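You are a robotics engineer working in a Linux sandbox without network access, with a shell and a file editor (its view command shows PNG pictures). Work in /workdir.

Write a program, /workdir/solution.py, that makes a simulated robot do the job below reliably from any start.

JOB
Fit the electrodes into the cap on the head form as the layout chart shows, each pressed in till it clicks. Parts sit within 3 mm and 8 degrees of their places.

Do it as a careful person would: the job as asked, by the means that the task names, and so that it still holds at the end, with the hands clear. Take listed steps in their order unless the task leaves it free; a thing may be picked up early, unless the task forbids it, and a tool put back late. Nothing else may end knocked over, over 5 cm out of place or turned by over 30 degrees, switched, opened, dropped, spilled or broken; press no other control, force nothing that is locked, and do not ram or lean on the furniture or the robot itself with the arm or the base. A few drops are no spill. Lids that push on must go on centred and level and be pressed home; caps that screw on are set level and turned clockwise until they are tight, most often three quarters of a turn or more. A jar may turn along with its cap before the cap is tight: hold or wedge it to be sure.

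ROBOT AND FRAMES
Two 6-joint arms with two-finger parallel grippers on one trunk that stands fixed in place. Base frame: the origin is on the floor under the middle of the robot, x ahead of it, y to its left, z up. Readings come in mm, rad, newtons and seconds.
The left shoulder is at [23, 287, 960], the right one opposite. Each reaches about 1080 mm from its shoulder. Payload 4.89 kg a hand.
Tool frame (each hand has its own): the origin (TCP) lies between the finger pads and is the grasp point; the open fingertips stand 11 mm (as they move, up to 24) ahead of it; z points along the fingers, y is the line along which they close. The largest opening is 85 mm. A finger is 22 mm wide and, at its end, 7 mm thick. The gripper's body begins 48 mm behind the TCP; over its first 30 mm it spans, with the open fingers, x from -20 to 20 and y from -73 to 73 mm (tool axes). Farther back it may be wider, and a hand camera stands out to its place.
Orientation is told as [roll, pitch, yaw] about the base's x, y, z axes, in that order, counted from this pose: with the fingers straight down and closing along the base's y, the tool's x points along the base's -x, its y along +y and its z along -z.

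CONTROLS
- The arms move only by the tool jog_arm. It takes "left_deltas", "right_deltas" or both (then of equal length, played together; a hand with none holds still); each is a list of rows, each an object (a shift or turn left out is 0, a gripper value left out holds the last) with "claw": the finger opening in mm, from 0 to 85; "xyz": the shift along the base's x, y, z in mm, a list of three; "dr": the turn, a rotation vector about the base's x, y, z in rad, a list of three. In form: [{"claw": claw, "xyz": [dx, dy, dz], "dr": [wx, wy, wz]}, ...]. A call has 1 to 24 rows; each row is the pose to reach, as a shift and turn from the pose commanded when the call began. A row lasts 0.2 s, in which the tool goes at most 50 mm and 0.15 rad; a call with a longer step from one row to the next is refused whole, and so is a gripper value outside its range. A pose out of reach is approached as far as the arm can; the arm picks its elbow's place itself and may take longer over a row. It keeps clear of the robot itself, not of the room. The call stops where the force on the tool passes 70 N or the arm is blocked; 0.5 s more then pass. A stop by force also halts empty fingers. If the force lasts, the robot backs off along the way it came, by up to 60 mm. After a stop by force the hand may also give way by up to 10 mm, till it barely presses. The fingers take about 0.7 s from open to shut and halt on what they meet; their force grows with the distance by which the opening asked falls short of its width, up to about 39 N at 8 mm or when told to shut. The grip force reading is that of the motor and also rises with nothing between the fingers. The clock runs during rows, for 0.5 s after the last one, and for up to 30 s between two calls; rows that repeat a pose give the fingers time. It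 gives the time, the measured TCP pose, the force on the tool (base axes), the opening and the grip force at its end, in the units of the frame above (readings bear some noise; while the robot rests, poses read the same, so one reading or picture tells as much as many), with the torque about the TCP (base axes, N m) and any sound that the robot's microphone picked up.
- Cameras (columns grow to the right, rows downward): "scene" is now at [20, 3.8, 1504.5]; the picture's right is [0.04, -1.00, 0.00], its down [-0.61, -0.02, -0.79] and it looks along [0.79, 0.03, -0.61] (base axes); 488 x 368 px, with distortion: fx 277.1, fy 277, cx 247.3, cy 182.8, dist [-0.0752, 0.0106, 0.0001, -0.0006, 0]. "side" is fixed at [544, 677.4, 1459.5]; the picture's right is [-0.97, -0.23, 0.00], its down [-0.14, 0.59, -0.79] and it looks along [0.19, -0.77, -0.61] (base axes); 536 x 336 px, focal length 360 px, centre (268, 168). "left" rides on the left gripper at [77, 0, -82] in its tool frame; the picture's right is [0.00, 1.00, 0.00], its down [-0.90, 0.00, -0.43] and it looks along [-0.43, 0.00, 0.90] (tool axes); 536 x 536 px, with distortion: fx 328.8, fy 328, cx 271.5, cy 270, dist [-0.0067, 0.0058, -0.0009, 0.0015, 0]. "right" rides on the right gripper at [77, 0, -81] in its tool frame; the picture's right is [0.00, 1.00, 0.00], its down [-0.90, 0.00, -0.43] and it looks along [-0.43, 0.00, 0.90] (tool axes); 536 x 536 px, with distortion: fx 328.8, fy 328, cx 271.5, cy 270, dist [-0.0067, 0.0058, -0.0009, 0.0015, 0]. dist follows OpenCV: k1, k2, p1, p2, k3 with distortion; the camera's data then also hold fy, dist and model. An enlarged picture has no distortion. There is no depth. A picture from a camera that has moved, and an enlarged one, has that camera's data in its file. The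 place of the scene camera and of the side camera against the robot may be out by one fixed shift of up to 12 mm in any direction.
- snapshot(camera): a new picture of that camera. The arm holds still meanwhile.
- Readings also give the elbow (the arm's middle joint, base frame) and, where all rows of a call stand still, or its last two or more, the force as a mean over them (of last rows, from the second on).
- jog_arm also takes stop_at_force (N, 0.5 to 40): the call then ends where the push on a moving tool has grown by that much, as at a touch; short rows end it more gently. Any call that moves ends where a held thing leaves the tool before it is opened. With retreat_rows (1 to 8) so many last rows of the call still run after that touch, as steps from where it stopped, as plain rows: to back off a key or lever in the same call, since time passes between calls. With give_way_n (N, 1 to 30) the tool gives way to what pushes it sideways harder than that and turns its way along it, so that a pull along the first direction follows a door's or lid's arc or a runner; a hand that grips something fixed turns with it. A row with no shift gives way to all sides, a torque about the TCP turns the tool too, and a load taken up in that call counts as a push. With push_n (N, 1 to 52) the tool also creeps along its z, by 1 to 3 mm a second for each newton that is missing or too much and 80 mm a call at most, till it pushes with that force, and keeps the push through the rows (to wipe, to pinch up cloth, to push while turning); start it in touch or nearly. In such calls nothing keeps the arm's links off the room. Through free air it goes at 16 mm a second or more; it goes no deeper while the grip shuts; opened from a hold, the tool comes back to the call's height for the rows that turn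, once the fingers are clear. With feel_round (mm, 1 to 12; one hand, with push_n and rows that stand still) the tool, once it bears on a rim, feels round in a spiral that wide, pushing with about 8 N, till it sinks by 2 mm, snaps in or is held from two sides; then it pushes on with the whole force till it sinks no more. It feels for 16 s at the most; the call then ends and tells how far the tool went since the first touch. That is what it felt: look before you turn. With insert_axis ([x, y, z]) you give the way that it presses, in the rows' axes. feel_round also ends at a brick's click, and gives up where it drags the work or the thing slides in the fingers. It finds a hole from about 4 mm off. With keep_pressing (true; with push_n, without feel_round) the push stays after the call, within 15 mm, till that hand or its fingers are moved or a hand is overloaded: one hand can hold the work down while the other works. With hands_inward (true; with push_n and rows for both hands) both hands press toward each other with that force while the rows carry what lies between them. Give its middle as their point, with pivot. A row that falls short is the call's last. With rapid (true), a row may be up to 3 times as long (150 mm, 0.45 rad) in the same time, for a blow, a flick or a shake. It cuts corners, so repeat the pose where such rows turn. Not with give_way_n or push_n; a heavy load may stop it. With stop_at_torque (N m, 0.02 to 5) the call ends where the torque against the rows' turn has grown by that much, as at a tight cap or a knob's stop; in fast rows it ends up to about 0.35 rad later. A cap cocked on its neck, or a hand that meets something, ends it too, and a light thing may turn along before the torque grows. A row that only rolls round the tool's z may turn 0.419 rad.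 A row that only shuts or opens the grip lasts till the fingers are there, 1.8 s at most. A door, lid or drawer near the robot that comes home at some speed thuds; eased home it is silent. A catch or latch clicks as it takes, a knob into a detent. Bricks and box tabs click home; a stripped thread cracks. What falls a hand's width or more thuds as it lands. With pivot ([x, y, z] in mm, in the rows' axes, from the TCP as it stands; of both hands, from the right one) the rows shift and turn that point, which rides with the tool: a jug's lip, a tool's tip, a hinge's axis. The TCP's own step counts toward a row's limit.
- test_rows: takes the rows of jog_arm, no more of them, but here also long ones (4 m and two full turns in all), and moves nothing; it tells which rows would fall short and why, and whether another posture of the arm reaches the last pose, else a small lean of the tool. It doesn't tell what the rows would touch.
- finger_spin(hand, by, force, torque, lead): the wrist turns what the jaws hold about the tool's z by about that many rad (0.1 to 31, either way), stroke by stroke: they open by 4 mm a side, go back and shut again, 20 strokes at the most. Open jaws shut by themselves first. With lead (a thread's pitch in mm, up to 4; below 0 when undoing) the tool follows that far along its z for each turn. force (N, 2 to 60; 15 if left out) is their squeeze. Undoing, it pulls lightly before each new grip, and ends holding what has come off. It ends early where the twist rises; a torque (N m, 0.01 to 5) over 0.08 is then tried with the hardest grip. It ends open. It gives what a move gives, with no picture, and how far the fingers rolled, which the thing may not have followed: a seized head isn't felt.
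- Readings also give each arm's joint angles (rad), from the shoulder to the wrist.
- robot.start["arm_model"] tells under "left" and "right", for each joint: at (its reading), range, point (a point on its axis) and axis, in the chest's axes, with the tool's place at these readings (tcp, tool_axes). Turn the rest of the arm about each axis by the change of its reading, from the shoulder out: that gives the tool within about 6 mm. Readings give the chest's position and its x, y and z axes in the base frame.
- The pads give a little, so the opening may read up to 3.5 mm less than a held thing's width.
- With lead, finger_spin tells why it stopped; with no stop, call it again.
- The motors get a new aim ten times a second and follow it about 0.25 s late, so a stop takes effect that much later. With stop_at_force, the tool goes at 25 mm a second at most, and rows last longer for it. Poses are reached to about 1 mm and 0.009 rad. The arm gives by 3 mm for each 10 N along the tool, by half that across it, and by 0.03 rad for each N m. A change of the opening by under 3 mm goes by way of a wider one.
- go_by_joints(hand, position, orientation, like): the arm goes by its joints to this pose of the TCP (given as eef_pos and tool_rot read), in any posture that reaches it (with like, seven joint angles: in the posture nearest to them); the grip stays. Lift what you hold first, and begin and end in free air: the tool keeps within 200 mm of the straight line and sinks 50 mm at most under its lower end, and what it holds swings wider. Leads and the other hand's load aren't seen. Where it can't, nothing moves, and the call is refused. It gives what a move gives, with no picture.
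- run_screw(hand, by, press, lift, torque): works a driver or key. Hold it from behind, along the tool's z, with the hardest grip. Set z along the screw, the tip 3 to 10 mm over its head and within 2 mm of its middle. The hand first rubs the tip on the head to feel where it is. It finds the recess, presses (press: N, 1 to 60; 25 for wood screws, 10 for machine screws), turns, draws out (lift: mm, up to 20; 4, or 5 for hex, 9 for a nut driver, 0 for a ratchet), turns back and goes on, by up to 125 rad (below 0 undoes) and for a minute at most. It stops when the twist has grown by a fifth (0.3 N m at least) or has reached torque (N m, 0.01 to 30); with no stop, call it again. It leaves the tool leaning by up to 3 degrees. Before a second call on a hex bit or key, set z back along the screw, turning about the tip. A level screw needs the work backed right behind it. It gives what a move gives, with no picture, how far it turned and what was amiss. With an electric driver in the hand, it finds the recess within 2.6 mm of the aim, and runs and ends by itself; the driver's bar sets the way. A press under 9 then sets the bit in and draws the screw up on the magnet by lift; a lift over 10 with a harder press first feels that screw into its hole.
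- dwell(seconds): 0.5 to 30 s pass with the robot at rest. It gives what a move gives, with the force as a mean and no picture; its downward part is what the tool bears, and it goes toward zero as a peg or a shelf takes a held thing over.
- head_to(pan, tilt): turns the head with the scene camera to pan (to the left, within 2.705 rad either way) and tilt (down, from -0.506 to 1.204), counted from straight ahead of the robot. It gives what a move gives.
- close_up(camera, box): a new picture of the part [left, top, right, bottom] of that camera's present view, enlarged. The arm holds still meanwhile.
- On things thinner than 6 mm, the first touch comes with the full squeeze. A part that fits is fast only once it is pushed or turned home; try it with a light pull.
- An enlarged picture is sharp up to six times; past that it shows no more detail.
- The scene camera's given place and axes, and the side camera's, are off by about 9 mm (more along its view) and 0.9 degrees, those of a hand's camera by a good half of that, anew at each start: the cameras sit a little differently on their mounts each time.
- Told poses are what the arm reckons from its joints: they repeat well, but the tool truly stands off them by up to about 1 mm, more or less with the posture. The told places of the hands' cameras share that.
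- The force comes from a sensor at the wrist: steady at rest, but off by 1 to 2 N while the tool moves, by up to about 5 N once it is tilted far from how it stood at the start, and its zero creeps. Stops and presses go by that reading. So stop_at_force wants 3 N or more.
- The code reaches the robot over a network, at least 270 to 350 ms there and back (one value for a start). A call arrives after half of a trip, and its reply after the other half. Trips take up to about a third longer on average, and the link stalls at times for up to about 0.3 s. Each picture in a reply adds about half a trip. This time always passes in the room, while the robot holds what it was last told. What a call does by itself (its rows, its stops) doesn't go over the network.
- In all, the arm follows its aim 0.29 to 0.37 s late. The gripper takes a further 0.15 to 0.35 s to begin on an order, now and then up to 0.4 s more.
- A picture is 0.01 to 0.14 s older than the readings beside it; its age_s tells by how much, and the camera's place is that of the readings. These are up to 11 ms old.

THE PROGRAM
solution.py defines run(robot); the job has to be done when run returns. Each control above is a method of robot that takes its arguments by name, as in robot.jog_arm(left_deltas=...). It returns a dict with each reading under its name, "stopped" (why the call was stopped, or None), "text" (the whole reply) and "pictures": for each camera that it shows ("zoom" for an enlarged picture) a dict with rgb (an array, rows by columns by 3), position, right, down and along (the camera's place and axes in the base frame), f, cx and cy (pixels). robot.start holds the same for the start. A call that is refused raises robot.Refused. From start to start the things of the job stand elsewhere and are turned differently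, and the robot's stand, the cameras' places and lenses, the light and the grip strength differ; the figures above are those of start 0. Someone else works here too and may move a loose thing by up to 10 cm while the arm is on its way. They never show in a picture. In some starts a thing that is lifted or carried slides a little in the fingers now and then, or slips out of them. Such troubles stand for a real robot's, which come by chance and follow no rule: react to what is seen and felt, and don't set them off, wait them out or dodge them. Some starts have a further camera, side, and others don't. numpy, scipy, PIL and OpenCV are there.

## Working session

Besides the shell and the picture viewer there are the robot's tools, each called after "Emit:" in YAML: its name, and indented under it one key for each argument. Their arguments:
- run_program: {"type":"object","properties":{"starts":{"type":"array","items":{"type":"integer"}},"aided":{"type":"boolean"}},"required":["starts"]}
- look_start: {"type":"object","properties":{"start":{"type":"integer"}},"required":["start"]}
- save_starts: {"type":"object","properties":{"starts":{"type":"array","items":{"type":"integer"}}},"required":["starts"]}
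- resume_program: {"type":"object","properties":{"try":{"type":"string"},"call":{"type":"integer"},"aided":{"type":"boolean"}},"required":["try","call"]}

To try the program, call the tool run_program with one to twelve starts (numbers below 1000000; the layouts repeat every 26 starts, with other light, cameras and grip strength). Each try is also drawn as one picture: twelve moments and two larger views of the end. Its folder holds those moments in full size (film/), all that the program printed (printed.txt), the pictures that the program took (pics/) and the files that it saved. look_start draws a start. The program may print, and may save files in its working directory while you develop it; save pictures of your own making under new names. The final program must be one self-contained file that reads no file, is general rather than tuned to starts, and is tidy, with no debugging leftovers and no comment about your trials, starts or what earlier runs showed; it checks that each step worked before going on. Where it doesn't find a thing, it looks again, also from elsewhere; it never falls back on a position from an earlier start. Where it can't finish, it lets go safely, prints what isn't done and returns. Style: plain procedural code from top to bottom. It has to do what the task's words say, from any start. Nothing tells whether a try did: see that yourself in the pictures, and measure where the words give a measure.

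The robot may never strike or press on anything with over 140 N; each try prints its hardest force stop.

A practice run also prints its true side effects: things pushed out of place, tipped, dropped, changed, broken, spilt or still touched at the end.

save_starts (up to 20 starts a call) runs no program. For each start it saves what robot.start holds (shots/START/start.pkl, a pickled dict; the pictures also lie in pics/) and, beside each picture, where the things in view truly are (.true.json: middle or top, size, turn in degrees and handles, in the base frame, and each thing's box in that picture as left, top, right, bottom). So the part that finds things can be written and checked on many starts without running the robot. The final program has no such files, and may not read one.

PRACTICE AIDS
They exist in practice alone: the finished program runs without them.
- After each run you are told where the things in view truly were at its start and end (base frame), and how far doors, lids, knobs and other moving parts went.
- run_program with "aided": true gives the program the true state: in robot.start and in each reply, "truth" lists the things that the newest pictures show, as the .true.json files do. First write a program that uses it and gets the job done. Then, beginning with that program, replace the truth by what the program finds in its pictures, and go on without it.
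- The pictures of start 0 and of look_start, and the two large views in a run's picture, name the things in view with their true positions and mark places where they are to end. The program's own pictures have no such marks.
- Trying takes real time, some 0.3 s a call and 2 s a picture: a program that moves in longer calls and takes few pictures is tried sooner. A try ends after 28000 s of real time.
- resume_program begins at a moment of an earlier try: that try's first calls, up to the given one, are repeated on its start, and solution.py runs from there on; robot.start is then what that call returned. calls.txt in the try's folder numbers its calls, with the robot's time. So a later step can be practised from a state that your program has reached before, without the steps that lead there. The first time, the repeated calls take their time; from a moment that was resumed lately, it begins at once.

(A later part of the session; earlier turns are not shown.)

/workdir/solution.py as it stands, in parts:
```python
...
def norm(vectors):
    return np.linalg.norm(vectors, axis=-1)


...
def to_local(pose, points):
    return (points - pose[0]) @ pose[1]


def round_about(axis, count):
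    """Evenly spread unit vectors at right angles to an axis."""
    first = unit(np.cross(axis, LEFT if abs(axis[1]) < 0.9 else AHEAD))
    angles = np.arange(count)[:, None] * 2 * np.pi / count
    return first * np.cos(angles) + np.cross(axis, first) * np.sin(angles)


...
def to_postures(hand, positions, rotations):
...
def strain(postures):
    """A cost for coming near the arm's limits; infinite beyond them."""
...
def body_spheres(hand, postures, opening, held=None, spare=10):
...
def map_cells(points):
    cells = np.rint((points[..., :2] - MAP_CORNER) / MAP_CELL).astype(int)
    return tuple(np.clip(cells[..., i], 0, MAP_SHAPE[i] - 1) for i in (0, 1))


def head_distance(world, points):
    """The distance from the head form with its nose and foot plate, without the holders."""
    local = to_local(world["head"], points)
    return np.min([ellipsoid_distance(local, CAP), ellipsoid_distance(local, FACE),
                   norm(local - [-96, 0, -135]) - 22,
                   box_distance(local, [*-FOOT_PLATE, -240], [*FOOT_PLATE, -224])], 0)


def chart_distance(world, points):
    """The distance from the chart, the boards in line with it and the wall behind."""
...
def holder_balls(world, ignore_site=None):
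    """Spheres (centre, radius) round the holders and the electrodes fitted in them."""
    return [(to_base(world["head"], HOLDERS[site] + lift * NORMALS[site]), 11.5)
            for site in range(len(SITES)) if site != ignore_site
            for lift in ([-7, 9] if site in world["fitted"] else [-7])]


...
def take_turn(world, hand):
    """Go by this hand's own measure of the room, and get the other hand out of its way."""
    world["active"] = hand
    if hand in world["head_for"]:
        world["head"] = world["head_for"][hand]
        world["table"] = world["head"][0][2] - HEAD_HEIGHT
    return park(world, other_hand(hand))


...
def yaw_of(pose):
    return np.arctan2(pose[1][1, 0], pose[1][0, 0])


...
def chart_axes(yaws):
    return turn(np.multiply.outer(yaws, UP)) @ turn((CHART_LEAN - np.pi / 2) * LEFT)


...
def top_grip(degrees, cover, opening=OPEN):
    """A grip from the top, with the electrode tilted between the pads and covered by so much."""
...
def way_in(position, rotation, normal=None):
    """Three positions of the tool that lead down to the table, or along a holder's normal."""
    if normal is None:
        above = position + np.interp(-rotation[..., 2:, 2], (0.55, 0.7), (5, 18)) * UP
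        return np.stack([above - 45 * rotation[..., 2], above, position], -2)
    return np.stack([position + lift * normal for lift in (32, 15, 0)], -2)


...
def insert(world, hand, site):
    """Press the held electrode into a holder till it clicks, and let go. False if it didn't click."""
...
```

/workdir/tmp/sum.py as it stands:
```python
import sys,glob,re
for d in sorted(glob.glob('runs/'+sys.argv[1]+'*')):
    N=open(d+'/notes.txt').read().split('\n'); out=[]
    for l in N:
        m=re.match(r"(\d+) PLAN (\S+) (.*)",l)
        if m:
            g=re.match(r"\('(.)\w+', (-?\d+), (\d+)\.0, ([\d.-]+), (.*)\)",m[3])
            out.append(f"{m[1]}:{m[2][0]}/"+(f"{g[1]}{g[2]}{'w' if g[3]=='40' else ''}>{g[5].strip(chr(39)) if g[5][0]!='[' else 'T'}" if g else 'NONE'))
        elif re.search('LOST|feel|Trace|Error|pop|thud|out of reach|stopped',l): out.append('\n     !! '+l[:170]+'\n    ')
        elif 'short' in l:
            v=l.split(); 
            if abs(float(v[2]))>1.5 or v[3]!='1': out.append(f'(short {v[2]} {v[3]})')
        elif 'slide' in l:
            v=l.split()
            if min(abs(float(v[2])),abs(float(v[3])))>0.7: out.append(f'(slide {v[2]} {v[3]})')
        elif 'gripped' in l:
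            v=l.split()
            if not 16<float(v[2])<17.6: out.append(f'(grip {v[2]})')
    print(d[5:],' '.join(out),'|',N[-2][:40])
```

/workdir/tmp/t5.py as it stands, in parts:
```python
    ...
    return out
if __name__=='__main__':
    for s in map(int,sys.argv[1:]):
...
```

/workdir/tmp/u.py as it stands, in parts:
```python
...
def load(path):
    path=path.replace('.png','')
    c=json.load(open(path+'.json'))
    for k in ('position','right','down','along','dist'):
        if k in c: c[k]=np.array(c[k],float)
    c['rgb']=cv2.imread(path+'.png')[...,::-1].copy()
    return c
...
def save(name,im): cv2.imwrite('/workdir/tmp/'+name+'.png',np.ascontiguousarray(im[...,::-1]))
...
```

Emit:
run_program:
  starts: [43,46,51,54,58,35,37,40,44,45]

```text
start 43: the program ran to its end; ended at 1226 s after 555 calls; force stops 0; side effects: none; picture: runs/011_start43/film.png
truly, at the start (base frame, mm): cap electrode middle [531.0, 401.0, 734.0], turned -66.0 degrees; cap electrode middle [1029.0, 192.0, 734.0], turned 99.0 degrees; cap electrode middle [741.0, 362.0, 734.0], turned -108.0 degrees; cap electrode middle [820.0, 50.0, 734.0], turned 150.0 degrees; cap electrode middle [952.0, 346.0, 734.0], turned -84.0 degrees; cap electrode middle [945.0, 223.0, 734.0], turned -63.0 degrees; cap electrode middle [805.0, 139.0, 734.0], turned -114.0 degrees; cap electrode middle [760.0, 448.0, 734.0], turned 152.0 degrees; cap electrode middle [569.0, 254.0, 734.0], turned -6.0 degrees; cap electrode middle [853.0, 385.0, 734.0], turned 5.0 degrees; cap electrode middle [616.0, 462.0, 734.0], turned 19.0 degrees
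truly, at the end (base frame, mm): cap electrode middle [764.0, 226.0, 935.0], turned -68.0 degrees; cap electrode middle [1029.0, 192.0, 734.0], turned 99.0 degrees; cap electrode middle [817.0, 279.0, 957.0], turned -118.0 degrees; cap electrode middle [889.0, 257.0, 923.0], turned 68.0 degrees; cap electrode middle [843.0, 253.0, 949.0], turned -14.0 degrees; cap electrode middle [865.0, 231.0, 928.0], turned -166.0 degrees; cap electrode middle [794.0, 352.0, 923.0], turned 163.0 degrees; cap electrode middle [768.0, 328.0, 928.0], turned 44.0 degrees; cap electrode middle [790.0, 306.0, 949.0], turned 164.0 degrees; cap electrode middle [744.0, 302.0, 923.0], turned 11.0 degrees
truly, parts that move: white mailer right lid wing turns from 90 (shut) to 0 (open) degrees: 0 at the start, 0 to 0 on the way, 0 at the end; white mailer right back ear turns from 90 (shut) to 0 (open) degrees: 0 at the start, 0 to 0 on the way, 0 at the end; white mailer right inner wall turns from 90 (shut) to 0 (open) degrees: 0 at the start, 0 to 0 on the way, 0 at the end; white mailer right wall top turns from 90 (shut) to 0 (open) degrees: 0 at the start, 0 to 0 on the way, 0 at the end; white mailer right outer wall turns from 90 (shut) to 0 (open) degrees: -0 at the start, -0 to -0 on the way, -0 at the end; electrode box lid turns from 0 (shut) to 105 (open) degrees: -0 at the start, -0 to -0 on the way, -0 at the end; electrode box catch turns from 0 (shut) to 90 (open) degrees: 0 at the start, 0 to 0 on the way, 0 at the end; white mailer right front ear turns from 90 (shut) to 0 (open) degrees: -0 at the start, -0 to -0 on the way, -0 at the end
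Not done: no red electrode is in FC3.
Not done: no yellow electrode is in FCz.

start 46: the program ran to its end; ended at 743 s after 362 calls; force stops 0; side effects: none; picture: runs/011_start46/film.png
truly, at the start (base frame, mm): cap electrode middle [668.0, -127.0, 734.0], turned -115.0 degrees; cap electrode middle [647.0, -185.0, 734.0], turned -168.0 degrees; cap electrode middle [740.0, 143.0, 734.0], turned -107.0 degrees; cap electrode middle [685.0, -318.0, 734.0], turned 95.0 degrees; cap electrode middle [813.0, -376.0, 734.0], turned -173.0 degrees; cap electrode middle [623.0, -236.0, 734.0], turned 68.0 degrees; cap electrode middle [614.0, -88.0, 734.0], turned -91.0 degrees; cap electrode middle [679.0, 105.0, 734.0], turned -44.0 degrees; cap electrode middle [770.0, -72.0, 734.0], turned 102.0 degrees; cap electrode middle [845.0, -310.0, 734.0], turned 8.0 degrees; cap electrode middle [680.0, -77.0, 734.0], turned 93.0 degrees
truly, at the end (base frame, mm): cap electrode middle [700.0, -180.0, 935.0], turned 27.0 degrees; cap electrode middle [735.0, -180.0, 951.0], turned -137.0 degrees; cap electrode middle [775.0, -180.0, 957.0], turned -87.0 degrees; cap electrode middle [775.0, -217.0, 949.0], turned 64.0 degrees; cap electrode middle [740.0, -247.0, 923.0], turned -158.0 degrees; cap electrode middle [775.0, -249.0, 928.0], turned 6.0 degrees; cap electrode middle [810.0, -247.0, 923.0], turned -141.0 degrees; cap electrode middle [775.0, -143.0, 949.0], turned 7.0 degrees; cap electrode middle [810.0, -113.0, 923.0], turned -170.0 degrees; cap electrode middle [740.0, -113.0, 923.0], turned -10.0 degrees; cap electrode middle [775.0, -111.0, 928.0], turned 167.0 degrees
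truly, parts that move: white mailer right front ear turns from 90 (shut) to 0 (open) degrees: -0 at the start, -0 to -0 on the way, -0 at the end; white mailer front wall turns from 90 (shut) to 0 (open) degrees: 0 at the start, 0 to 0 on the way, 0 at the end; white mailer right inner wall turns from 90 (shut) to 0 (open) degrees: 0 at the start, 0 to 0 on the way, 0 at the end; white mailer right wall top turns from 90 (shut) to 0 (open) degrees: 0 at the start, 0 to 0 on the way, 0 at the end; white mailer right back ear turns from 90 (shut) to 0 (open) degrees: 0 at the start, 0 to 0 on the way, 0 at the end; white mailer right outer wall turns from 90 (shut) to 0 (open) degrees: -0 at the start, -0 to -0 on the way, -0 at the end; white mailer right lid wing turns from 90 (shut) to 0 (open) degrees: 0 at the start, 0 to 0 on the way, 0 at the end; electrode box catch turns from 0 (shut) to 90 (open) degrees: 0 at the start, 0 to 0 on the way, 0 at the end
All 11 electrodes are fitted and have clicked.

start 51: the program ran to its end; ended at 680 s after 326 calls; force stops 0; side effects: none; picture: runs/011_start51/film.png
truly, at the start (base frame, mm): cap electrode middle [805.0, 4.0, 734.0], turned -43.0 degrees; cap electrode middle [569.0, -389.0, 734.0], turned -69.0 degrees; cap electrode middle [689.0, -120.0, 734.0], turned 72.0 degrees; cap electrode middle [558.0, -437.0, 734.0], turned -7.0 degrees; cap electrode middle [552.0, -328.0, 734.0], turned 35.0 degrees; cap electrode middle [586.0, -269.0, 734.0], turned -7.0 degrees; cap electrode middle [590.0, -180.0, 734.0], turned -2.0 degrees; cap electrode middle [626.0, -344.0, 734.0], turned 161.0 degrees; cap electrode middle [523.0, -266.0, 734.0], turned 150.0 degrees; cap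 electrode middle [818.0, -298.0, 734.0], turned 4.0 degrees; cap electrode middle [788.0, -79.0, 734.0], turned 9.0 degrees; white mailer right inner wall middle [629.0, 264.0, 721.0], turned to 0.0 degrees (shut 90.0, open 0.0); white mailer right wall top middle [629.0, 292.0, 721.0], turned to 0.0 degrees (shut 90.0, open 0.0)
truly, at the end (base frame, mm): cap electrode middle [650.0, -230.0, 935.0], turned -48.0 degrees; cap electrode middle [685.0, -230.0, 951.0], turned -59.0 degrees; cap electrode middle [725.0, -230.0, 957.0], turned 73.0 degrees; cap electrode middle [725.0, -267.0, 949.0], turned -15.0 degrees; cap electrode middle [725.0, -298.0, 928.0], turned 11.0 degrees; cap electrode middle [690.0, -297.0, 923.0], turned -39.0 degrees; cap electrode middle [760.0, -297.0, 923.0], turned -10.0 degrees; cap electrode middle [725.0, -161.0, 928.0], turned 63.0 degrees; cap electrode middle [690.0, -163.0, 923.0], turned 162.0 degrees; cap electrode middle [725.0, -192.0, 949.0], turned -53.0 degrees; cap electrode middle [760.0, -163.0, 923.0], turned -34.0 degrees
truly, parts that move: white mailer right inner wall turns from 90 (shut) to 0 (open) degrees: 0 at the start, 0 to 0 on the way, 0 at the end; white mailer right wall top turns from 90 (shut) to 0 (open) degrees: 0 at the start, 0 to 0 on the way, 0 at the end; white mailer front wall turns from 90 (shut) to 0 (open) degrees: 0 at the start, 0 to 0 on the way, 0 at the end; white mailer right front ear turns from 90 (shut) to 0 (open) degrees: -0 at the start, -0 to -0 on the way, -0 at the end; white mailer right outer wall turns from 90 (shut) to 0 (open) degrees: -0 at the start, -0 to -0 on the way, -0 at the end; white mailer right back ear turns from 90 (shut) to 0 (open) degrees: 0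 at the start, 0 to 0 on the way, 0 at the end; white mailer right lid wing turns from 90 (shut) to 0 (open) degrees: 0 at the start, 0 to 0 on the way, 0 at the end; electrode box catch turns from 0 (shut) to 90 (open) degrees: 0 at the start, 0 to 0 on the way, 0 at the end
All 11 electrodes are fitted and have clicked.

start 54: the program ran to its end; ended at 755 s after 358 calls; force stops 0; side effects: none; picture: runs/011_start54/film.png
truly, at the start (base frame, mm): cap electrode middle [716.0, 256.0, 734.0], turned -53.0 degrees; cap electrode middle [598.0, -22.0, 734.0], turned 10.0 degrees; cap electrode middle [714.0, 37.0, 734.0], turned 111.0 degrees; cap electrode middle [641.0, -288.0, 734.0], turned -34.0 degrees; cap electrode middle [590.0, -251.0, 734.0], turned 48.0 degrees; cap electrode middle [875.0, -306.0, 734.0], turned 83.0 degrees; cap electrode middle [608.0, -155.0, 734.0], turned -158.0 degrees; cap electrode middle [690.0, -23.0, 734.0], turned -58.0 degrees; cap electrode middle [653.0, 163.0, 734.0], turned 71.0 degrees; cap electrode middle [654.0, 18.0, 734.0], turned -162.0 degrees; cap electrode middle [664.0, -174.0, 734.0], turned -38.0 degrees
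truly, at the end (base frame, mm): cap electrode middle [700.0, -80.0, 935.0], turned -67.0 degrees; cap electrode middle [735.0, -80.0, 951.0], turned 51.0 degrees; cap electrode middle [775.0, -80.0, 957.0], turned -148.0 degrees; cap electrode middle [740.0, -147.0, 923.0], turned -36.0 degrees; cap electrode middle [775.0, -117.0, 949.0], turned 88.0 degrees; cap electrode middle [775.0, -148.0, 928.0], turned -7.0 degrees; cap electrode middle [810.0, -147.0, 923.0], turned 164.0 degrees; cap electrode middle [775.0, -11.0, 928.0], turned 9.0 degrees; cap electrode middle [740.0, -13.0, 923.0], turned 127.0 degrees; cap electrode middle [775.0, -42.0, 949.0], turned -102.0 degrees; cap electrode middle [810.0, -13.0, 923.0], turned -19.0 degrees
truly, parts that move: white mailer right inner wall turns from 90 (shut) to 0 (open) degrees: 0 at the start, 0 to 0 on the way, 0 at the end; white mailer right wall top turns from 90 (shut) to 0 (open) degrees: 0 at the start, 0 to 0 on the way, 0 at the end; white mailer right outer wall turns from 90 (shut) to 0 (open) degrees: -0 at the start, -0 to -0 on the way, -0 at the end; white mailer right back ear turns from 90 (shut) to 0 (open) degrees: 0 at the start, 0 to 0 on the way, 0 at the end; electrode box catch turns from 0 (shut) to 90 (open) degrees: 0 at the start, 0 to 0 on the way, 0 at the end; electrode box lid turns from 0 (shut) to 105 (open) degrees: -0 at the start, -0 to -0 on the way, -0 at the end; stapler arm turns from 0 (shut) to 9 (open) degrees: -0 at the start, -0 to -0 on the way, -0 at the end; top drawer unit drawer slides from 0 (shut) to 455 (open) mm: 0 at the start, 0 to 0 on the way, 0 at the end
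All 11 electrodes are fitted and have clicked.

start 58: the program ran to its end; ended at 1361 s after 656 calls; force stops 0; side effects: none; picture: runs/011_start58/film.png
truly, at the start (base frame, mm): cap electrode middle [910.0, -249.0, 734.0], turned -12.0 degrees; cap electrode middle [846.0, -24.0, 734.0], turned -161.0 degrees; cap electrode middle [906.0, -344.0, 734.0], turned -40.0 degrees; cap electrode middle [595.0, -99.0, 734.0], turned -60.0 degrees; cap electrode middle [610.0, -314.0, 734.0], turned -117.0 degrees; cap electrode middle [828.0, -419.0, 734.0], turned 33.0 degrees; cap electrode middle [679.0, -365.0, 734.0], turned -20.0 degrees; cap electrode middle [704.0, 52.0, 734.0], turned -73.0 degrees; cap electrode middle [858.0, -88.0, 734.0], turned -79.0 degrees; cap electrode middle [618.0, -208.0, 734.0], turned -122.0 degrees; white mailer right inner wall middle [679.0, 214.0, 721.0], turned to 0.0 degrees (shut 90.0, open 0.0); white mailer right front ear middle [602.0, 278.0, 721.0], turned to -0.0 degrees (shut 90.0, open 0.0); white mailer right wall top middle [679.0, 242.0, 721.0], turned to 0.0 degrees (shut 90.0, open 0.0)
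truly, at the end (base frame, mm): cap electrode middle [700.0, -280.0, 935.0], turned -119.0 degrees; cap electrode middle [735.0, -280.0, 951.0], turned 71.0 degrees; cap electrode middle [775.0, -280.0, 957.0], turned 135.0 degrees; cap electrode middle [740.0, -347.0, 923.0], turned -8.0 degrees; cap electrode middle [775.0, -317.0, 949.0], turned -170.0 degrees; cap electrode middle [810.0, -347.0, 923.0], turned -159.0 degrees; cap electrode middle [775.0, -348.0, 928.0], turned 33.0 degrees; cap electrode middle [775.0, -211.0, 928.0], turned -24.0 degrees; cap electrode middle [775.0, -242.0, 949.0], turned -8.0 degrees; cap electrode middle [810.0, -213.0, 923.0], turned -58.0 degrees; cap electrode middle [740.0, -213.0, 923.0], turned -124.0 degrees
truly, parts that move: white mailer right inner wall turns from 90 (shut) to 0 (open) degrees: 0 at the start, 0 to 0 on the way, 0 at the end; white mailer right front ear turns from 90 (shut) to 0 (open) degrees: -0 at the start, -0 to -0 on the way, -0 at the end; white mailer right wall top turns from 90 (shut) to 0 (open) degrees: 0 at the start, 0 to 0 on the way, 0 at the end; white mailer front wall turns from 90 (shut) to 0 (open) degrees: 0 at the start, 0 to 0 on the way, 0 at the end; white mailer left front ear turns from 90 (shut) to 0 (open) degrees: -0 at the start, -0 to -0 on the way, -0 at the end; white mailer right back ear turns from 90 (shut) to 0 (open) degrees: 0 at the start, 0 to 0 on the way, 0 at the end; white mailer right lid wing turns from 90 (shut) to 0 (open) degrees: 0 at the start, 0 to 0 on the way, 0 at the end; white mailer right outer wall turns from 90 (shut) to 0 (open) degrees: -0 at the start, -0 to -0 on the way, -0 at the end
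All 11 electrodes are fitted and have clicked.

start 35: the program ran to its end; ended at 662 s after 311 calls; force stops 0; side effects: none; picture: runs/011_start35/film.png
truly, at the start (base frame, mm): cap electrode middle [622.0, 136.0, 734.0], turned 38.0 degrees; cap electrode middle [664.0, -214.0, 734.0], turned -34.0 degrees; cap electrode middle [664.0, 39.0, 734.0], turned 103.0 degrees; cap electrode middle [812.0, 13.0, 734.0], turned -37.0 degrees; cap electrode middle [750.0, 32.0, 734.0], turned 105.0 degrees; cap electrode middle [902.0, -260.0, 734.0], turned -84.0 degrees; cap electrode middle [919.0, -206.0, 734.0], turned -97.0 degrees; cap electrode middle [917.0, 39.0, 734.0], turned 107.0 degrees; cap electrode middle [624.0, -36.0, 734.0], turned 72.0 degrees; cap electrode middle [608.0, 216.0, 734.0], turned -61.0 degrees; cap electrode middle [807.0, 228.0, 734.0], turned -108.0 degrees
truly, at the end (base frame, mm): cap electrode middle [700.0, -80.0, 935.0], turned 53.0 degrees; cap electrode middle [735.0, -80.0, 951.0], turned 86.0 degrees; cap electrode middle [775.0, -80.0, 957.0], turned 153.0 degrees; cap electrode middle [775.0, -149.0, 928.0], turned 38.0 degrees; cap electrode middle [810.0, -147.0, 923.0], turned 175.0 degrees; cap electrode middle [775.0, -117.0, 949.0], turned -23.0 degrees; cap electrode middle [740.0, -147.0, 923.0], turned -91.0 degrees; cap electrode middle [810.0, -13.0, 923.0], turned 178.0 degrees; cap electrode middle [775.0, -11.0, 928.0], turned 142.0 degrees; cap electrode middle [740.0, -13.0, 923.0], turned -57.0 degrees; cap electrode middle [775.0, -43.0, 949.0], turned 163.0 degrees
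truly, parts that move: white mailer right inner wall turns from 90 (shut) to 0 (open) degrees: 0 at the start, 0 to 0 on the way, 0 at the end; white mailer right wall top turns from 90 (shut) to 0 (open) degrees: 0 at the start, 0 to 0 on the way, 0 at the end; white mailer right back ear turns from 90 (shut) to 0 (open) degrees: 0 at the start, 0 to 0 on the way, 0 at the end; white mailer right lid wing turns from 90 (shut) to 0 (open) degrees: 0 at the start, 0 to 0 on the way, 0 at the end; white mailer right outer wall turns from 90 (shut) to 0 (open) degrees: -0 at the start, -0 to -0 on the way, -0 at the end; white mailer right front ear turns from 90 (shut) to 0 (open) degrees: -0 at the start, -0 to -0 on the way, -0 at the end; electrode box lid turns from 0 (shut) to 105 (open) degrees: -0 at the start, -0 to -0 on the way, -0 at the end; electrode box catch turns from 0 (shut) to 90 (open) degrees: 0 at the start, 0 to 0 on the way, 0 at the end
All 11 electrodes are fitted and have clicked.

start 37: the program ran to its end; ended at 677 s after 316 calls; force stops 0; side effects: none; picture: runs/011_start37/film.png
truly, at the start (base frame, mm): cap electrode middle [606.0, -242.0, 734.0], turned 37.0 degrees; cap electrode middle [880.0, -211.0, 734.0], turned -103.0 degrees; cap electrode middle [746.0, 194.0, 734.0], turned -139.0 degrees; cap electrode middle [733.0, -208.0, 734.0], turned -46.0 degrees; cap electrode middle [656.0, -58.0, 734.0], turned 27.0 degrees; cap electrode middle [712.0, -160.0, 734.0], turned 81.0 degrees; cap electrode middle [785.0, -331.0, 734.0], turned 172.0 degrees; cap electrode middle [626.0, -22.0, 734.0], turned -96.0 degrees; cap electrode middle [650.0, -195.0, 734.0], turned -154.0 degrees;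 cap electrode middle [797.0, 195.0, 734.0], turned -139.0 degrees; cap electrode middle [584.0, -53.0, 734.0], turned -120.0 degrees
truly, at the end (base frame, mm): cap electrode middle [700.0, -80.0, 935.0], turned 41.0 degrees; cap electrode middle [735.0, -80.0, 951.0], turned -112.0 degrees; cap electrode middle [775.0, -80.0, 957.0], turned -178.0 degrees; cap electrode middle [810.0, -147.0, 923.0], turned -171.0 degrees; cap electrode middle [775.0, -117.0, 949.0], turned 26.0 degrees; cap electrode middle [775.0, -149.0, 928.0], turned -157.0 degrees; cap electrode middle [740.0, -147.0, 923.0], turned -78.0 degrees; cap electrode middle [740.0, -13.0, 923.0], turned -93.0 degrees; cap electrode middle [775.0, -43.0, 949.0], turned -145.0 degrees; cap electrode middle [810.0, -13.0, 923.0], turned -94.0 degrees; cap electrode middle [775.0, -11.0, 928.0], turned -130.0 degrees
truly, parts that move: white mailer right inner wall turns from 90 (shut) to 0 (open) degrees: 0 at the start, 0 to 0 on the way, 0 at the end; white mailer right wall top turns from 90 (shut) to 0 (open) degrees: 0 at the start, 0 to 0 on the way, 0 at the end; white mailer right back ear turns from 90 (shut) to 0 (open) degrees: 0 at the start, 0 to 0 on the way, 0 at the end; white mailer right outer wall turns from 90 (shut) to 0 (open) degrees: -0 at the start, -0 to -0 on the way, -0 at the end; white mailer right lid wing turns from 90 (shut) to 0 (open) degrees: 0 at the start, 0 to 0 on the way, 0 at the end; electrode box lid turns from 0 (shut) to 105 (open) degrees: -0 at the start, -0 to -0 on the way, -0 at the end; electrode box catch turns from 0 (shut) to 90 (open) degrees: 0 at the start, 0 to 0 on the way, 0 at the end; stapler arm turns from 0 (shut) to 9 (open) degrees: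 -0 at the start, -0 to -0 on the way, -0 at the end
All 11 electrodes are fitted and have clicked.

start 40: the program ran to its end; ended at 701 s after 345 calls; force stops 0; side effects: none; picture: runs/011_start40/film.png
truly, at the start (base frame, mm): cap electrode middle [607.0, 89.0, 734.0], turned 12.0 degrees; cap electrode middle [923.0, -243.0, 734.0], turned 148.0 degrees; cap electrode middle [863.0, 161.0, 734.0], turned -105.0 degrees; cap electrode middle [640.0, 38.0, 734.0], turned -174.0 degrees; cap electrode middle [625.0, -228.0, 734.0], turned -113.0 degrees; cap electrode middle [614.0, -30.0, 734.0], turned -131.0 degrees; cap electrode middle [630.0, -179.0, 734.0], turned -178.0 degrees; cap electrode middle [624.0, -120.0, 734.0], turned 170.0 degrees; cap electrode middle [753.0, 196.0, 734.0], turned -154.0 degrees; cap electrode middle [596.0, 192.0, 734.0], turned 33.0 degrees; cap electrode middle [697.0, 22.0, 734.0], turned -138.0 degrees
truly, at the end (base frame, mm): cap electrode middle [700.0, -80.0, 935.0], turned 2.0 degrees; cap electrode middle [735.0, -80.0, 951.0], turned 61.0 degrees; cap electrode middle [775.0, -80.0, 957.0], turned -146.0 degrees; cap electrode middle [740.0, -147.0, 923.0], turned 139.0 degrees; cap electrode middle [775.0, -117.0, 949.0], turned -40.0 degrees; cap electrode middle [775.0, -149.0, 928.0], turned -128.0 degrees; cap electrode middle [810.0, -147.0, 923.0], turned 129.0 degrees; cap electrode middle [810.0, -13.0, 923.0], turned -163.0 degrees; cap electrode middle [740.0, -13.0, 923.0], turned -143.0 degrees; cap electrode middle [775.0, -43.0, 949.0], turned -45.0 degrees; cap electrode middle [775.0, -11.0, 928.0], turned -29.0 degrees
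truly, parts that move: white mailer right inner wall turns from 90 (shut) to 0 (open) degrees: 0 at the start, 0 to 0 on the way, 0 at the end; white mailer right wall top turns from 90 (shut) to 0 (open) degrees: 0 at the start, 0 to 0 on the way, 0 at the end; white mailer right back ear turns from 90 (shut) to 0 (open) degrees: 0 at the start, 0 to 0 on the way, 0 at the end; white mailer right outer wall turns from 90 (shut) to 0 (open) degrees: -0 at the start, -0 to -0 on the way, -0 at the end; white mailer right lid wing turns from 90 (shut) to 0 (open) degrees: 0 at the start, 0 to 0 on the way, 0 at the end; electrode box catch turns from 0 (shut) to 90 (open) degrees: 0 at the start, 0 to 0 on the way, 0 at the end; electrode box lid turns from 0 (shut) to 105 (open) degrees: -0 at the start, -0 to -0 on the way, -0 at the end; white mailer right front ear turns from 90 (shut) to 0 (open) degrees: -0 at the start, -0 to -0 on the way, -0 at the end
All 11 electrodes are fitted and have clicked.

start 44: the program ran to its end; ended at 1008 s after 468 calls; force stops 0; side effects: none; picture: runs/011_start44/film.png
truly, at the start (base frame, mm): cap electrode middle [986.0, 129.0, 734.0], turned -146.0 degrees; cap electrode middle [720.0, -379.0, 734.0], turned 49.0 degrees; cap electrode middle [885.0, 125.0, 734.0], turned 23.0 degrees; cap electrode middle [800.0, 150.0, 734.0], turned 108.0 degrees; cap electrode middle [579.0, -65.0, 734.0], turned -57.0 degrees; cap electrode middle [683.0, -291.0, 734.0], turned 101.0 degrees; cap electrode middle [841.0, -234.0, 734.0], turned 161.0 degrees; cap electrode middle [731.0, -192.0, 734.0], turned -3.0 degrees; cap electrode middle [670.0, -119.0, 734.0], turned 149.0 degrees; cap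 electrode middle [882.0, -28.0, 734.0], turned -15.0 degrees; cap electrode middle [645.0, -78.0, 734.0], turned -170.0 degrees
truly, at the end (base frame, mm): cap electrode middle [721.0, -57.0, 935.0], turned -13.0 degrees; cap electrode middle [746.0, -82.0, 951.0], turned 49.0 degrees; cap electrode middle [774.0, -110.0, 957.0], turned -47.0 degrees; cap electrode middle [702.0, -132.0, 923.0], turned 96.0 degrees; cap electrode middle [752.0, -182.0, 923.0], turned -64.0 degrees; cap electrode middle [748.0, -136.0, 949.0], turned 143.0 degrees; cap electrode middle [726.0, -158.0, 928.0], turned -14.0 degrees; cap electrode middle [801.0, -83.0, 949.0], turned -25.0 degrees; cap electrode middle [823.0, -61.0, 928.0], turned 89.0 degrees; cap electrode middle [797.0, -37.0, 923.0], turned 39.0 degrees; cap electrode middle [847.0, -87.0, 923.0], turned 141.0 degrees
truly, parts that move: electrode box catch turns from 0 (shut) to 90 (open) degrees: 0 at the start, 0 to 0 on the way, 0 at the end; electrode box lid turns from 0 (shut) to 105 (open) degrees: -0 at the start, -0 to -0 on the way, -0 at the end; stapler arm turns from 0 (shut) to 9 (open) degrees: -0 at the start, -0 to -0 on the way, -0 at the end; top drawer unit drawer slides from 0 (shut) to 455 (open) mm: 0 at the start, 0 to 0 on the way, 0 at the end; white mailer right inner wall turns from 90 (shut) to 0 (open) degrees: 0 at the start, 0 to 0 on the way, 0 at the end; white mailer right outer wall turns from 90 (shut) to 0 (open) degrees: -0 at the start, -0 to -0 on the way, -0 at the end; white mailer right back ear turns from 90 (shut) to 0 (open) degrees: 0 at the start, 0 to 0 on the way, 0 at the end; white mailer right front ear turns from 90 (shut) to 0 (open) degrees: -0 at the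 start, -0 to -0 on the way, -0 at the end
All 11 electrodes are fitted and have clicked.

start 45: the program ran to its end; ended at 774 s after 363 calls; force stops 0; side effects: none; picture: runs/011_start45/film.png
truly, at the start (base frame, mm): cap electrode middle [835.0, 118.0, 734.0], turned -162.0 degrees; cap electrode middle [658.0, -49.0, 734.0], turned -51.0 degrees; cap electrode middle [647.0, 95.0, 734.0], turned -136.0 degrees; cap electrode middle [763.0, -195.0, 734.0], turned -2.0 degrees; cap electrode middle [640.0, -147.0, 734.0], turned 128.0 degrees; cap electrode middle [858.0, -279.0, 734.0], turned 47.0 degrees; cap electrode middle [618.0, -15.0, 734.0], turned -121.0 degrees; cap electrode middle [750.0, 235.0, 734.0], turned 5.0 degrees; cap electrode middle [595.0, -148.0, 734.0], turned 103.0 degrees; cap electrode middle [611.0, -93.0, 734.0], turned -104.0 degrees; cap electrode middle [896.0, -230.0, 734.0], turned 135.0 degrees
truly, at the end (base frame, mm): cap electrode middle [700.0, -80.0, 935.0], turned 178.0 degrees; cap electrode middle [735.0, -80.0, 951.0], turned 9.0 degrees; cap electrode middle [775.0, -80.0, 957.0], turned 174.0 degrees; cap electrode middle [740.0, -147.0, 923.0], turned -70.0 degrees; cap electrode middle [775.0, -117.0, 949.0], turned 45.0 degrees; cap electrode middle [810.0, -147.0, 923.0], turned 24.0 degrees; cap electrode middle [775.0, -148.0, 928.0], turned -159.0 degrees; cap electrode middle [810.0, -13.0, 923.0], turned -29.0 degrees; cap electrode middle [740.0, -13.0, 923.0], turned -48.0 degrees; cap electrode middle [775.0, -11.0, 928.0], turned -54.0 degrees; cap electrode middle [775.0, -42.0, 949.0], turned -157.0 degrees
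truly, parts that move: white mailer right inner wall turns from 90 (shut) to 0 (open) degrees: 0 at the start, 0 to 0 on the way, 0 at the end; white mailer right wall top turns from 90 (shut) to 0 (open) degrees: 0 at the start, 0 to 0 on the way, 0 at the end; white mailer right back ear turns from 90 (shut) to 0 (open) degrees: 0 at the start, 0 to 0 on the way, 0 at the end; white mailer right outer wall turns from 90 (shut) to 0 (open) degrees: -0 at the start, -0 to -0 on the way, -0 at the end; white mailer right lid wing turns from 90 (shut) to 0 (open) degrees: 0 at the start, 0 to 0 on the way, 0 at the end; white mailer right front ear turns from 90 (shut) to 0 (open) degrees: -0 at the start, -0 to -0 on the way, -0 at the end; electrode box catch turns from 0 (shut) to 90 (open) degrees: 0 at the start, 0 to 0 on the way, 0 at the end; electrode box lid turns from 0 (shut) to 105 (open) degrees: -0 at the start, -0 to -0 on the way, -0 at the end
All 11 electrodes are fitted and have clicked.
```

```bash
cd /workdir && cp -r src tmp/src_011 && python3 tmp/sum.py 011
```

```text
011_start35 52:b/l-15>CP4 79:r/r-15>CP3 102:r/l-45>C3 (short 2.51 1) 125:g/l-15>Cz 148:b/l0>C2 170:b/l-15>C4 194:b/l0>FC4 217:y/r15>FCz (slide 1.76 2.12) 241:o/r0>Fz 263:r/r0>C1 (slide -1.43 -1.37) 290:r/r0>FC3 | 311 real 845.53 cpu 26.11
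011_start37 55:b/l0>CP4 78:g/l-15>Cz 103:r/r-15>CP3 131:b/l0>C4 (slide 1.08 1.01) 152:b/l0>C2 175:r/l-30>C1 201:r/r-30>C3 (slide 1.33 1.05) 227:b/r-15>FC4 248:r/r0>FC3 271:y/r0>FCz 293:o/r0>Fz (slide 1.05 3.98) | 316 real 809.73 cpu 27.62
011_start40 50:g/l-15>Cz 78:b/l-15>CP4 (slide -2.66 -3.57) (short -1.78 1) 104:r/r0>CP3 126:r/r0>C1 (slide -0.86 -1.03) 147:r/r0>C3 (slide -0.81 2.85) 173:b/l-15>C4 196:b/l0>C2 218:r/r0>FC3 241:b/l0>FC4 265:y/r0>FCz 
     !! 272    >> jog_arm stopped in row 8 (right hand): the held thing left the tool; the commanded pose is now the measured one thud []
     
     !! 272 LOST
     276:o/r0>Fz 300:y/r60>T 322:y/r0>FCz | 345 real 907.79 cpu 30.63
011_start43 54:r/l55>CP3 (slide 1.13 1.63) 82:r/l45>C3 104:r/l15>C1 (slide -0.92 -1.12) 129:r/NONE 132:b/l0>CP4 153:g/l-15>Cz (slide 1.15 0.93) 173:b/l0>C2 (grip 0.) 183:b/l-30>C2 206:y/NONE 209:b/l0>C4 (slide 1.03 0.87) 230:o/l0>Fz (slide -0.71 1.66) 252:b/NONE 258:r/NONE 264:y/NONE 269:b/l0w>T 291:b/NONE 296:b/l0w>T 319:b/NONE 324:b/l0w>T 347:b/NONE 352:b/r0w>T 379:b/l60>T 404:b/l0>FC4 428:r/NONE 434:y/NONE 439:r/NONE 444:y/NONE 449:r/NONE 454:y/NONE | 555 real 1432.7 cpu 70.46
011_start44 62:b/l-45>CP4 90:b/l-30>C4 114:b/r-30>C2 (slide -10.33 -1.84) 139:r/r0>CP3 162:r/r0>C1 187:y/r0>FCz 210:r/r-15>C3 (grip 0.) 221:N/NONE 226:r/NONE 231:o/l30>Fz 
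     !! 239    >> jog_arm stopped in row 20 (left hand): the held thing left the tool; the commanded pose is now the measured one thud []
     
     !! 239 LOST
     248:r/r60>T 267:r/r0>C3 296:b/l-30>FC4 (slide -9. -1.6) 320:g/l-15>Cz (slide 0.92 2.72) 343:o/NONE 346:r/l0>FC3 (slide 0.85 12.79) 370:o/l40w>T (grip 24.3) 391:o/NONE 396:o/l0w>T 417:o/r60>T 443:o/r0>Fz | 468 real 1158.99 cpu 45.33
011_start45 50:o/l0>Fz (slide 0.79 0.83) 75:g/r15>Cz 99:b/l0>CP4 122:r/r0>CP3 146:b/l0>C4 155:b/NONE 158:b/l-15>C4 182:b/r-15>C2 203:r/r-15>C1 226:r/r0>C3 248:N/NONE 251:r/r-15>FC3 275:y/r-30>FCz 301:b/r0w>T (grip 28.3) 321:b/l60>T 340:b/l0>FC4 | 363 real 950.81 cpu 36.59
011_start46 59:b/l-30>CP4 88:r/r0>CP3 111:g/r0>Cz 133:b/r0>C2 158:b/r-15>C4 (slide -1.81 -0.84) 179:y/r-30>FCz 206:r/r0>C3 (slide 0.75 3.38) 231:r/r15>C1 (slide 1.08 1.07) 258:b/r15>FC4 281:r/r15>FC3 303:o/r-30>Fz 312:o/l60>T 338:o/l0>Fz | 362 real 933.98 cpu 29.1
011_start51 61:b/l0>CP4 84:g/l-30>Cz (slide -0.84 -1.12) 110:o/l0>Fz 136:r/r-15>CP3 160:b/r0>C4 (slide 1.04 1.77) 185:b/r-15>C2 209:r/r0>C1 230:r/r0>C3 255:b/r0>FC4 280:r/r-15>FC3 303:y/r0>FCz | 326 real 817.93 cpu 26.74
011_start54 56:r/r0>CP3 (grip 0.) 67:r/r0>CP3 (slide 1.32 1.43) 92:b/l-15>CP4 115:r/r0>C1 (slide 0.92 0.93) 142:r/r60>T 166:r/r0>C3 191:r/r15>FC3 (slide 0.83 23.47) 214:y/r0>FCz 237:g/r-15>Cz (slide 1.32 11.56) 261:b/r-15>C2 286:b/r-30>C4 310:b/l0>FC4 334:o/l0>Fz (slide 0.92 0.98) | 358 real 934.92 cpu 29.68
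011_start58 59:b/l-15>CP4 82:b/l0>C4 
     !! 89 LOST
     95:g/r0>Cz (slide 0.92 0.82) 115:y/r-15>FCz (short 1.82 1) 138:r/r-30>CP3 
     !! 146 LOST
     150:r/r-15>CP3 
     !! 157    >> jog_arm stopped in row 9 (right hand): the held thing left the tool; the commanded pose is now the measured one None []
     
     !! 157 LOST
     163:r/NONE 165:N/NONE 168:r/r-15>CP3 190:b/r-15>C4 213:N/NONE 216:o/r-15>Fz 
     !! 223    >> jog_arm None pop []
     (slide -1.54 -1.56) 245:r/r-120>T 269:r/l60>T 299:b/l60>T 323:b/r0>C2 345:r/r0>C1 
     !! 353    >> jog_arm stopped in row 13 (right hand): the held thing left the tool; the commanded pose is now the measured one thud []
     
     !! 353 LOST
     357:r/r0>C1 381:r/l60>T 404:r/r0>C3 429:b/r0>FC4 456:r/r-15w>T 480:r/l60>T 506:r/r0>FC3 (slide 0.93 12.67) | 656 real 1605.82 cpu 52.78
```

View /workdir/runs/011_start43/film.png

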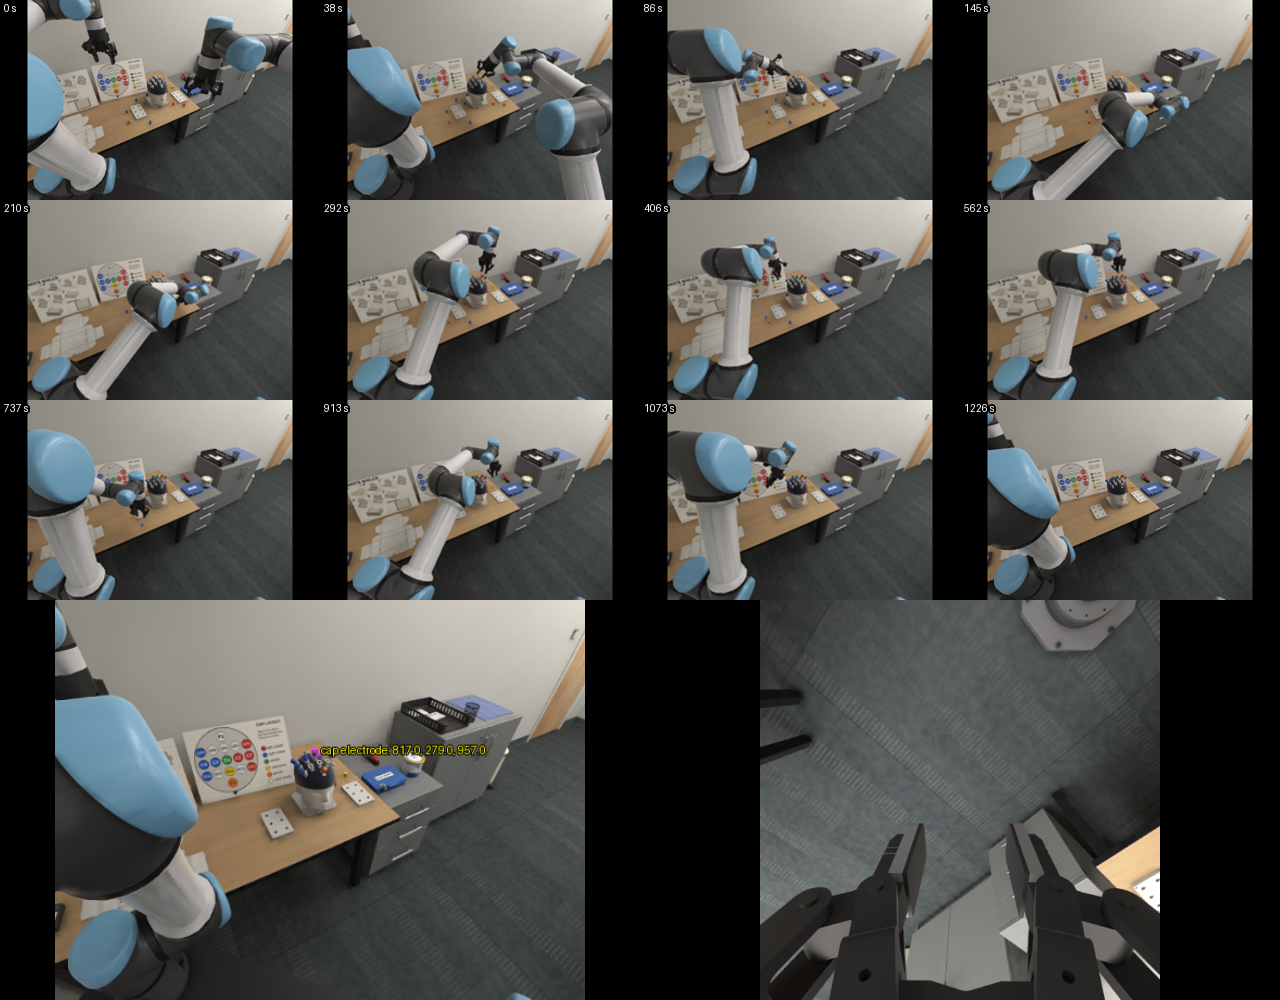

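```bash
cd /workdir && sed -n '/^404 PLAN/,$p' runs/011_start43/notes.txt | grep -v 'press\|search' | cut -c1-160 | head -40; cat > tmp/t16.py <<'E'
import sys; sys.path.insert(0,'tmp'); sys.path.insert(0,'.')
from u import *
import solution as S
np.set_printoptions(precision=2,suppress=True,linewidth=200)
def diag(w,p,tilts=range(-70,76,5),cover=13,opening=40,spare=3,hands=S.SIDE):
    res=[]
    for hand in hands:
      for tilt in tilts:
        g=S.top_grip(tilt,cover,opening)
        side=S.round_about(S.UP,180); fr=np.stack([np.cross(side,S.UP),side,np.broadcast_to(S.UP,side.shape)],2)
        R=fr@np.array([np.cross(S.LEFT,g['axis']),S.LEFT,g['axis']])
        ways=S.way_in(p-R@g['centre'],R)
        P=S.to_postures(hand,ways.reshape(-1,3),np.repeat(R,3,0))
        ok=np.isfinite(S.strain(P).reshape(-1,3).max(1))
        if not ok.any(): continue
        P=P[np.repeat(ok,3)]
        c,r=S.body_spheres(hand,P,opening,None,spare)
        h=c[...,2]-w['table']
        ds=np.array([S.head_distance(w,c),S.chart_distance(w,c)-.6*spare,np.hypot(w['room'][S.map_cells(c)],np.maximum(h-15,0)),h,np.min([S.norm(c-a)-b for a,b in S.holder_balls(w)],0)])-r
        ds=ds.reshape(5,-1,3*len(r)); d=ds.min(0); k=d.min(1).argmax(); j=d[k].argmin()
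        res.append((round(d.min(1)[k],1),hand,tilt,P[3*k+2],divmod(int(j),len(r)),['head','chart','room','table','holder'][ds[:,k,j].argmin()],ds[:,k].min(1)))
    return sorted(res,key=lambda r:-r[0])
if __name__=='__main__':
  w=pickle.load(open('runs/011_start43/world.pkl','rb')); print(w['head'],S.to_local(w['head'],w['chart'][0]),S.yaw_of((0,w['chart'][1]@S.chart_axes(0).T)),w['loose'],list(w['head_for']))
  for p in ([1029,192,738],[945,223,738]):
    for r in diag(w,np.array(p,float),list(range(-45,65,5))+[63,65,67,69,71],10,29,hands=['left'])[:5]: print('  ',*r)
  im=np.uint8(w['free'])*255; im=np.dstack([im]*3)
  for o in w['loose']: cv2.circle(im,tuple(int(i) for i in S.map_cells(o['centre'])[::-1]),3,(255,0,0),-1)
  save('a',cv2.resize(im[150:500,400:800][::-1,::-1],None,fx=2,fy=2,interpolation=0))
E
python3 tmp/t16.py
```

```text
404 PLAN blue ('left', 0, 29.0, 0.5, 'FC4')
407 before [ 0.55,-0.22, 0.07, 2.13]
410 gripped 16.7 [-0.2,-0.4, 0.7] [ 0.72, 1.16,-0.58]
413 slide 0.49 1.53
419    >> jog_arm None snap []
419 short -0.66 1
428 anyhow 0.12 [945.05,224.03, 16.59] [-0.02,-0.  , 1.  ] [1.0, 1.0]
428 PLAN red None
434 anyhow 0.12 [1028.64, 193.4 ,  17.71] [ 0.01,-0.  , 1.  ] [1.0, 1.0]
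434 PLAN yellow None
439 anyhow 0.13 [944.8 ,224.22, 17.87] [-0.01,-0.01, 1.  ] [1.0, 1.0]
439 PLAN red None
444 anyhow 0.1 [1028.35, 193.41,  17.83] [0.,0.,1.] [1.0, 1.0]
444 PLAN yellow None
449 anyhow 0.12 [944.59,224.09, 17.52] [-0.  ,-0.01, 1.  ] [1.0, 1.0]
449 PLAN red None
454 anyhow 0.11 [1028.42, 193.48,  17.76] [ 0.  ,-0.01, 1.  ] [1.0, 1.0]
454 PLAN yellow None
555 real 1432.7 cpu 70.46
(array([815.96, 279.92, 952.32]), array([[ 0.71, -0.71,  0.  ],
       [ 0.71,  0.71,  0.  ],
       [ 0.  ,  0.  ,  1.  ]])) [270.24 277.15 -91.14] 0.681545668157991 [{'colour': 'blue', 'centre': array([1226.8 , -147.9 ,  737.42]), 'axis': array([0., 0., 1.])}, {'colour': 'red', 'centre': array([946.7 , 224.99, 737.68]), 'axis': array([0., 0., 1.])}, {'colour': 'yellow', 'centre': array([1029.  ,  192.71,  737.68]), 'axis': array([0., 0., 1.])}] ['right', 'left']
   -11.5 left 63 [   0.14  787.95 -130.66    0.39   -1.06    2.01] (2, 49) chart [ -9.96 -11.49  40.69  17.28  50.57]
   -11.8 left 60 [   0.13  800.77 -105.05    0.25   -1.03    1.86] (1, 52) head [-11.78  -7.04  41.43  17.41  39.73]
   -12.3 left 65 [   0.13  773.29 -156.52    0.59   -1.04    2.23] (2, 49) chart [-11.4  -12.26  25.06  17.19  49.34]
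   -12.6 left 67 [   0.13  761.4  -179.11    0.78   -0.99    2.44] (1, 53) head [-12.6  -12.28   2.78   6.96  37.87]
   -17.1 left 69 [   0.13  758.71 -193.48    0.86   -0.99    2.52] (2, 49) chart [-16.21 -17.15 -10.91  -8.31  40.  ]
   -1.3 left 0 [ -0.07 796.7   42.8   -0.    -0.     1.78] (2, 51) holder [  1.56 151.23  19.47  16.67  -1.28]
   -2.6 left -5 [ -0.09 801.72  43.57  -0.01   0.09   1.67] (2, 51) holder [  0.72 159.78  22.13  16.96  -2.58]
   -2.6 left 5 [ -0.09 801.72  43.57  -0.01   0.09  -1.48] (2, 51) holder [  0.72 110.49  22.13  16.96  -2.58]
   -6.3 left -15 [ -0.14 801.91  35.72   0.01   0.26   1.54] (2, 50) holder [  0.98 159.47  27.57  17.42  -6.3 ]
   -6.3 left 15 [ -0.14 801.91  35.72   0.01   0.26  -1.6 ] (2, 50) holder [  0.98 133.19  27.57  17.42  -6.3 ]
```

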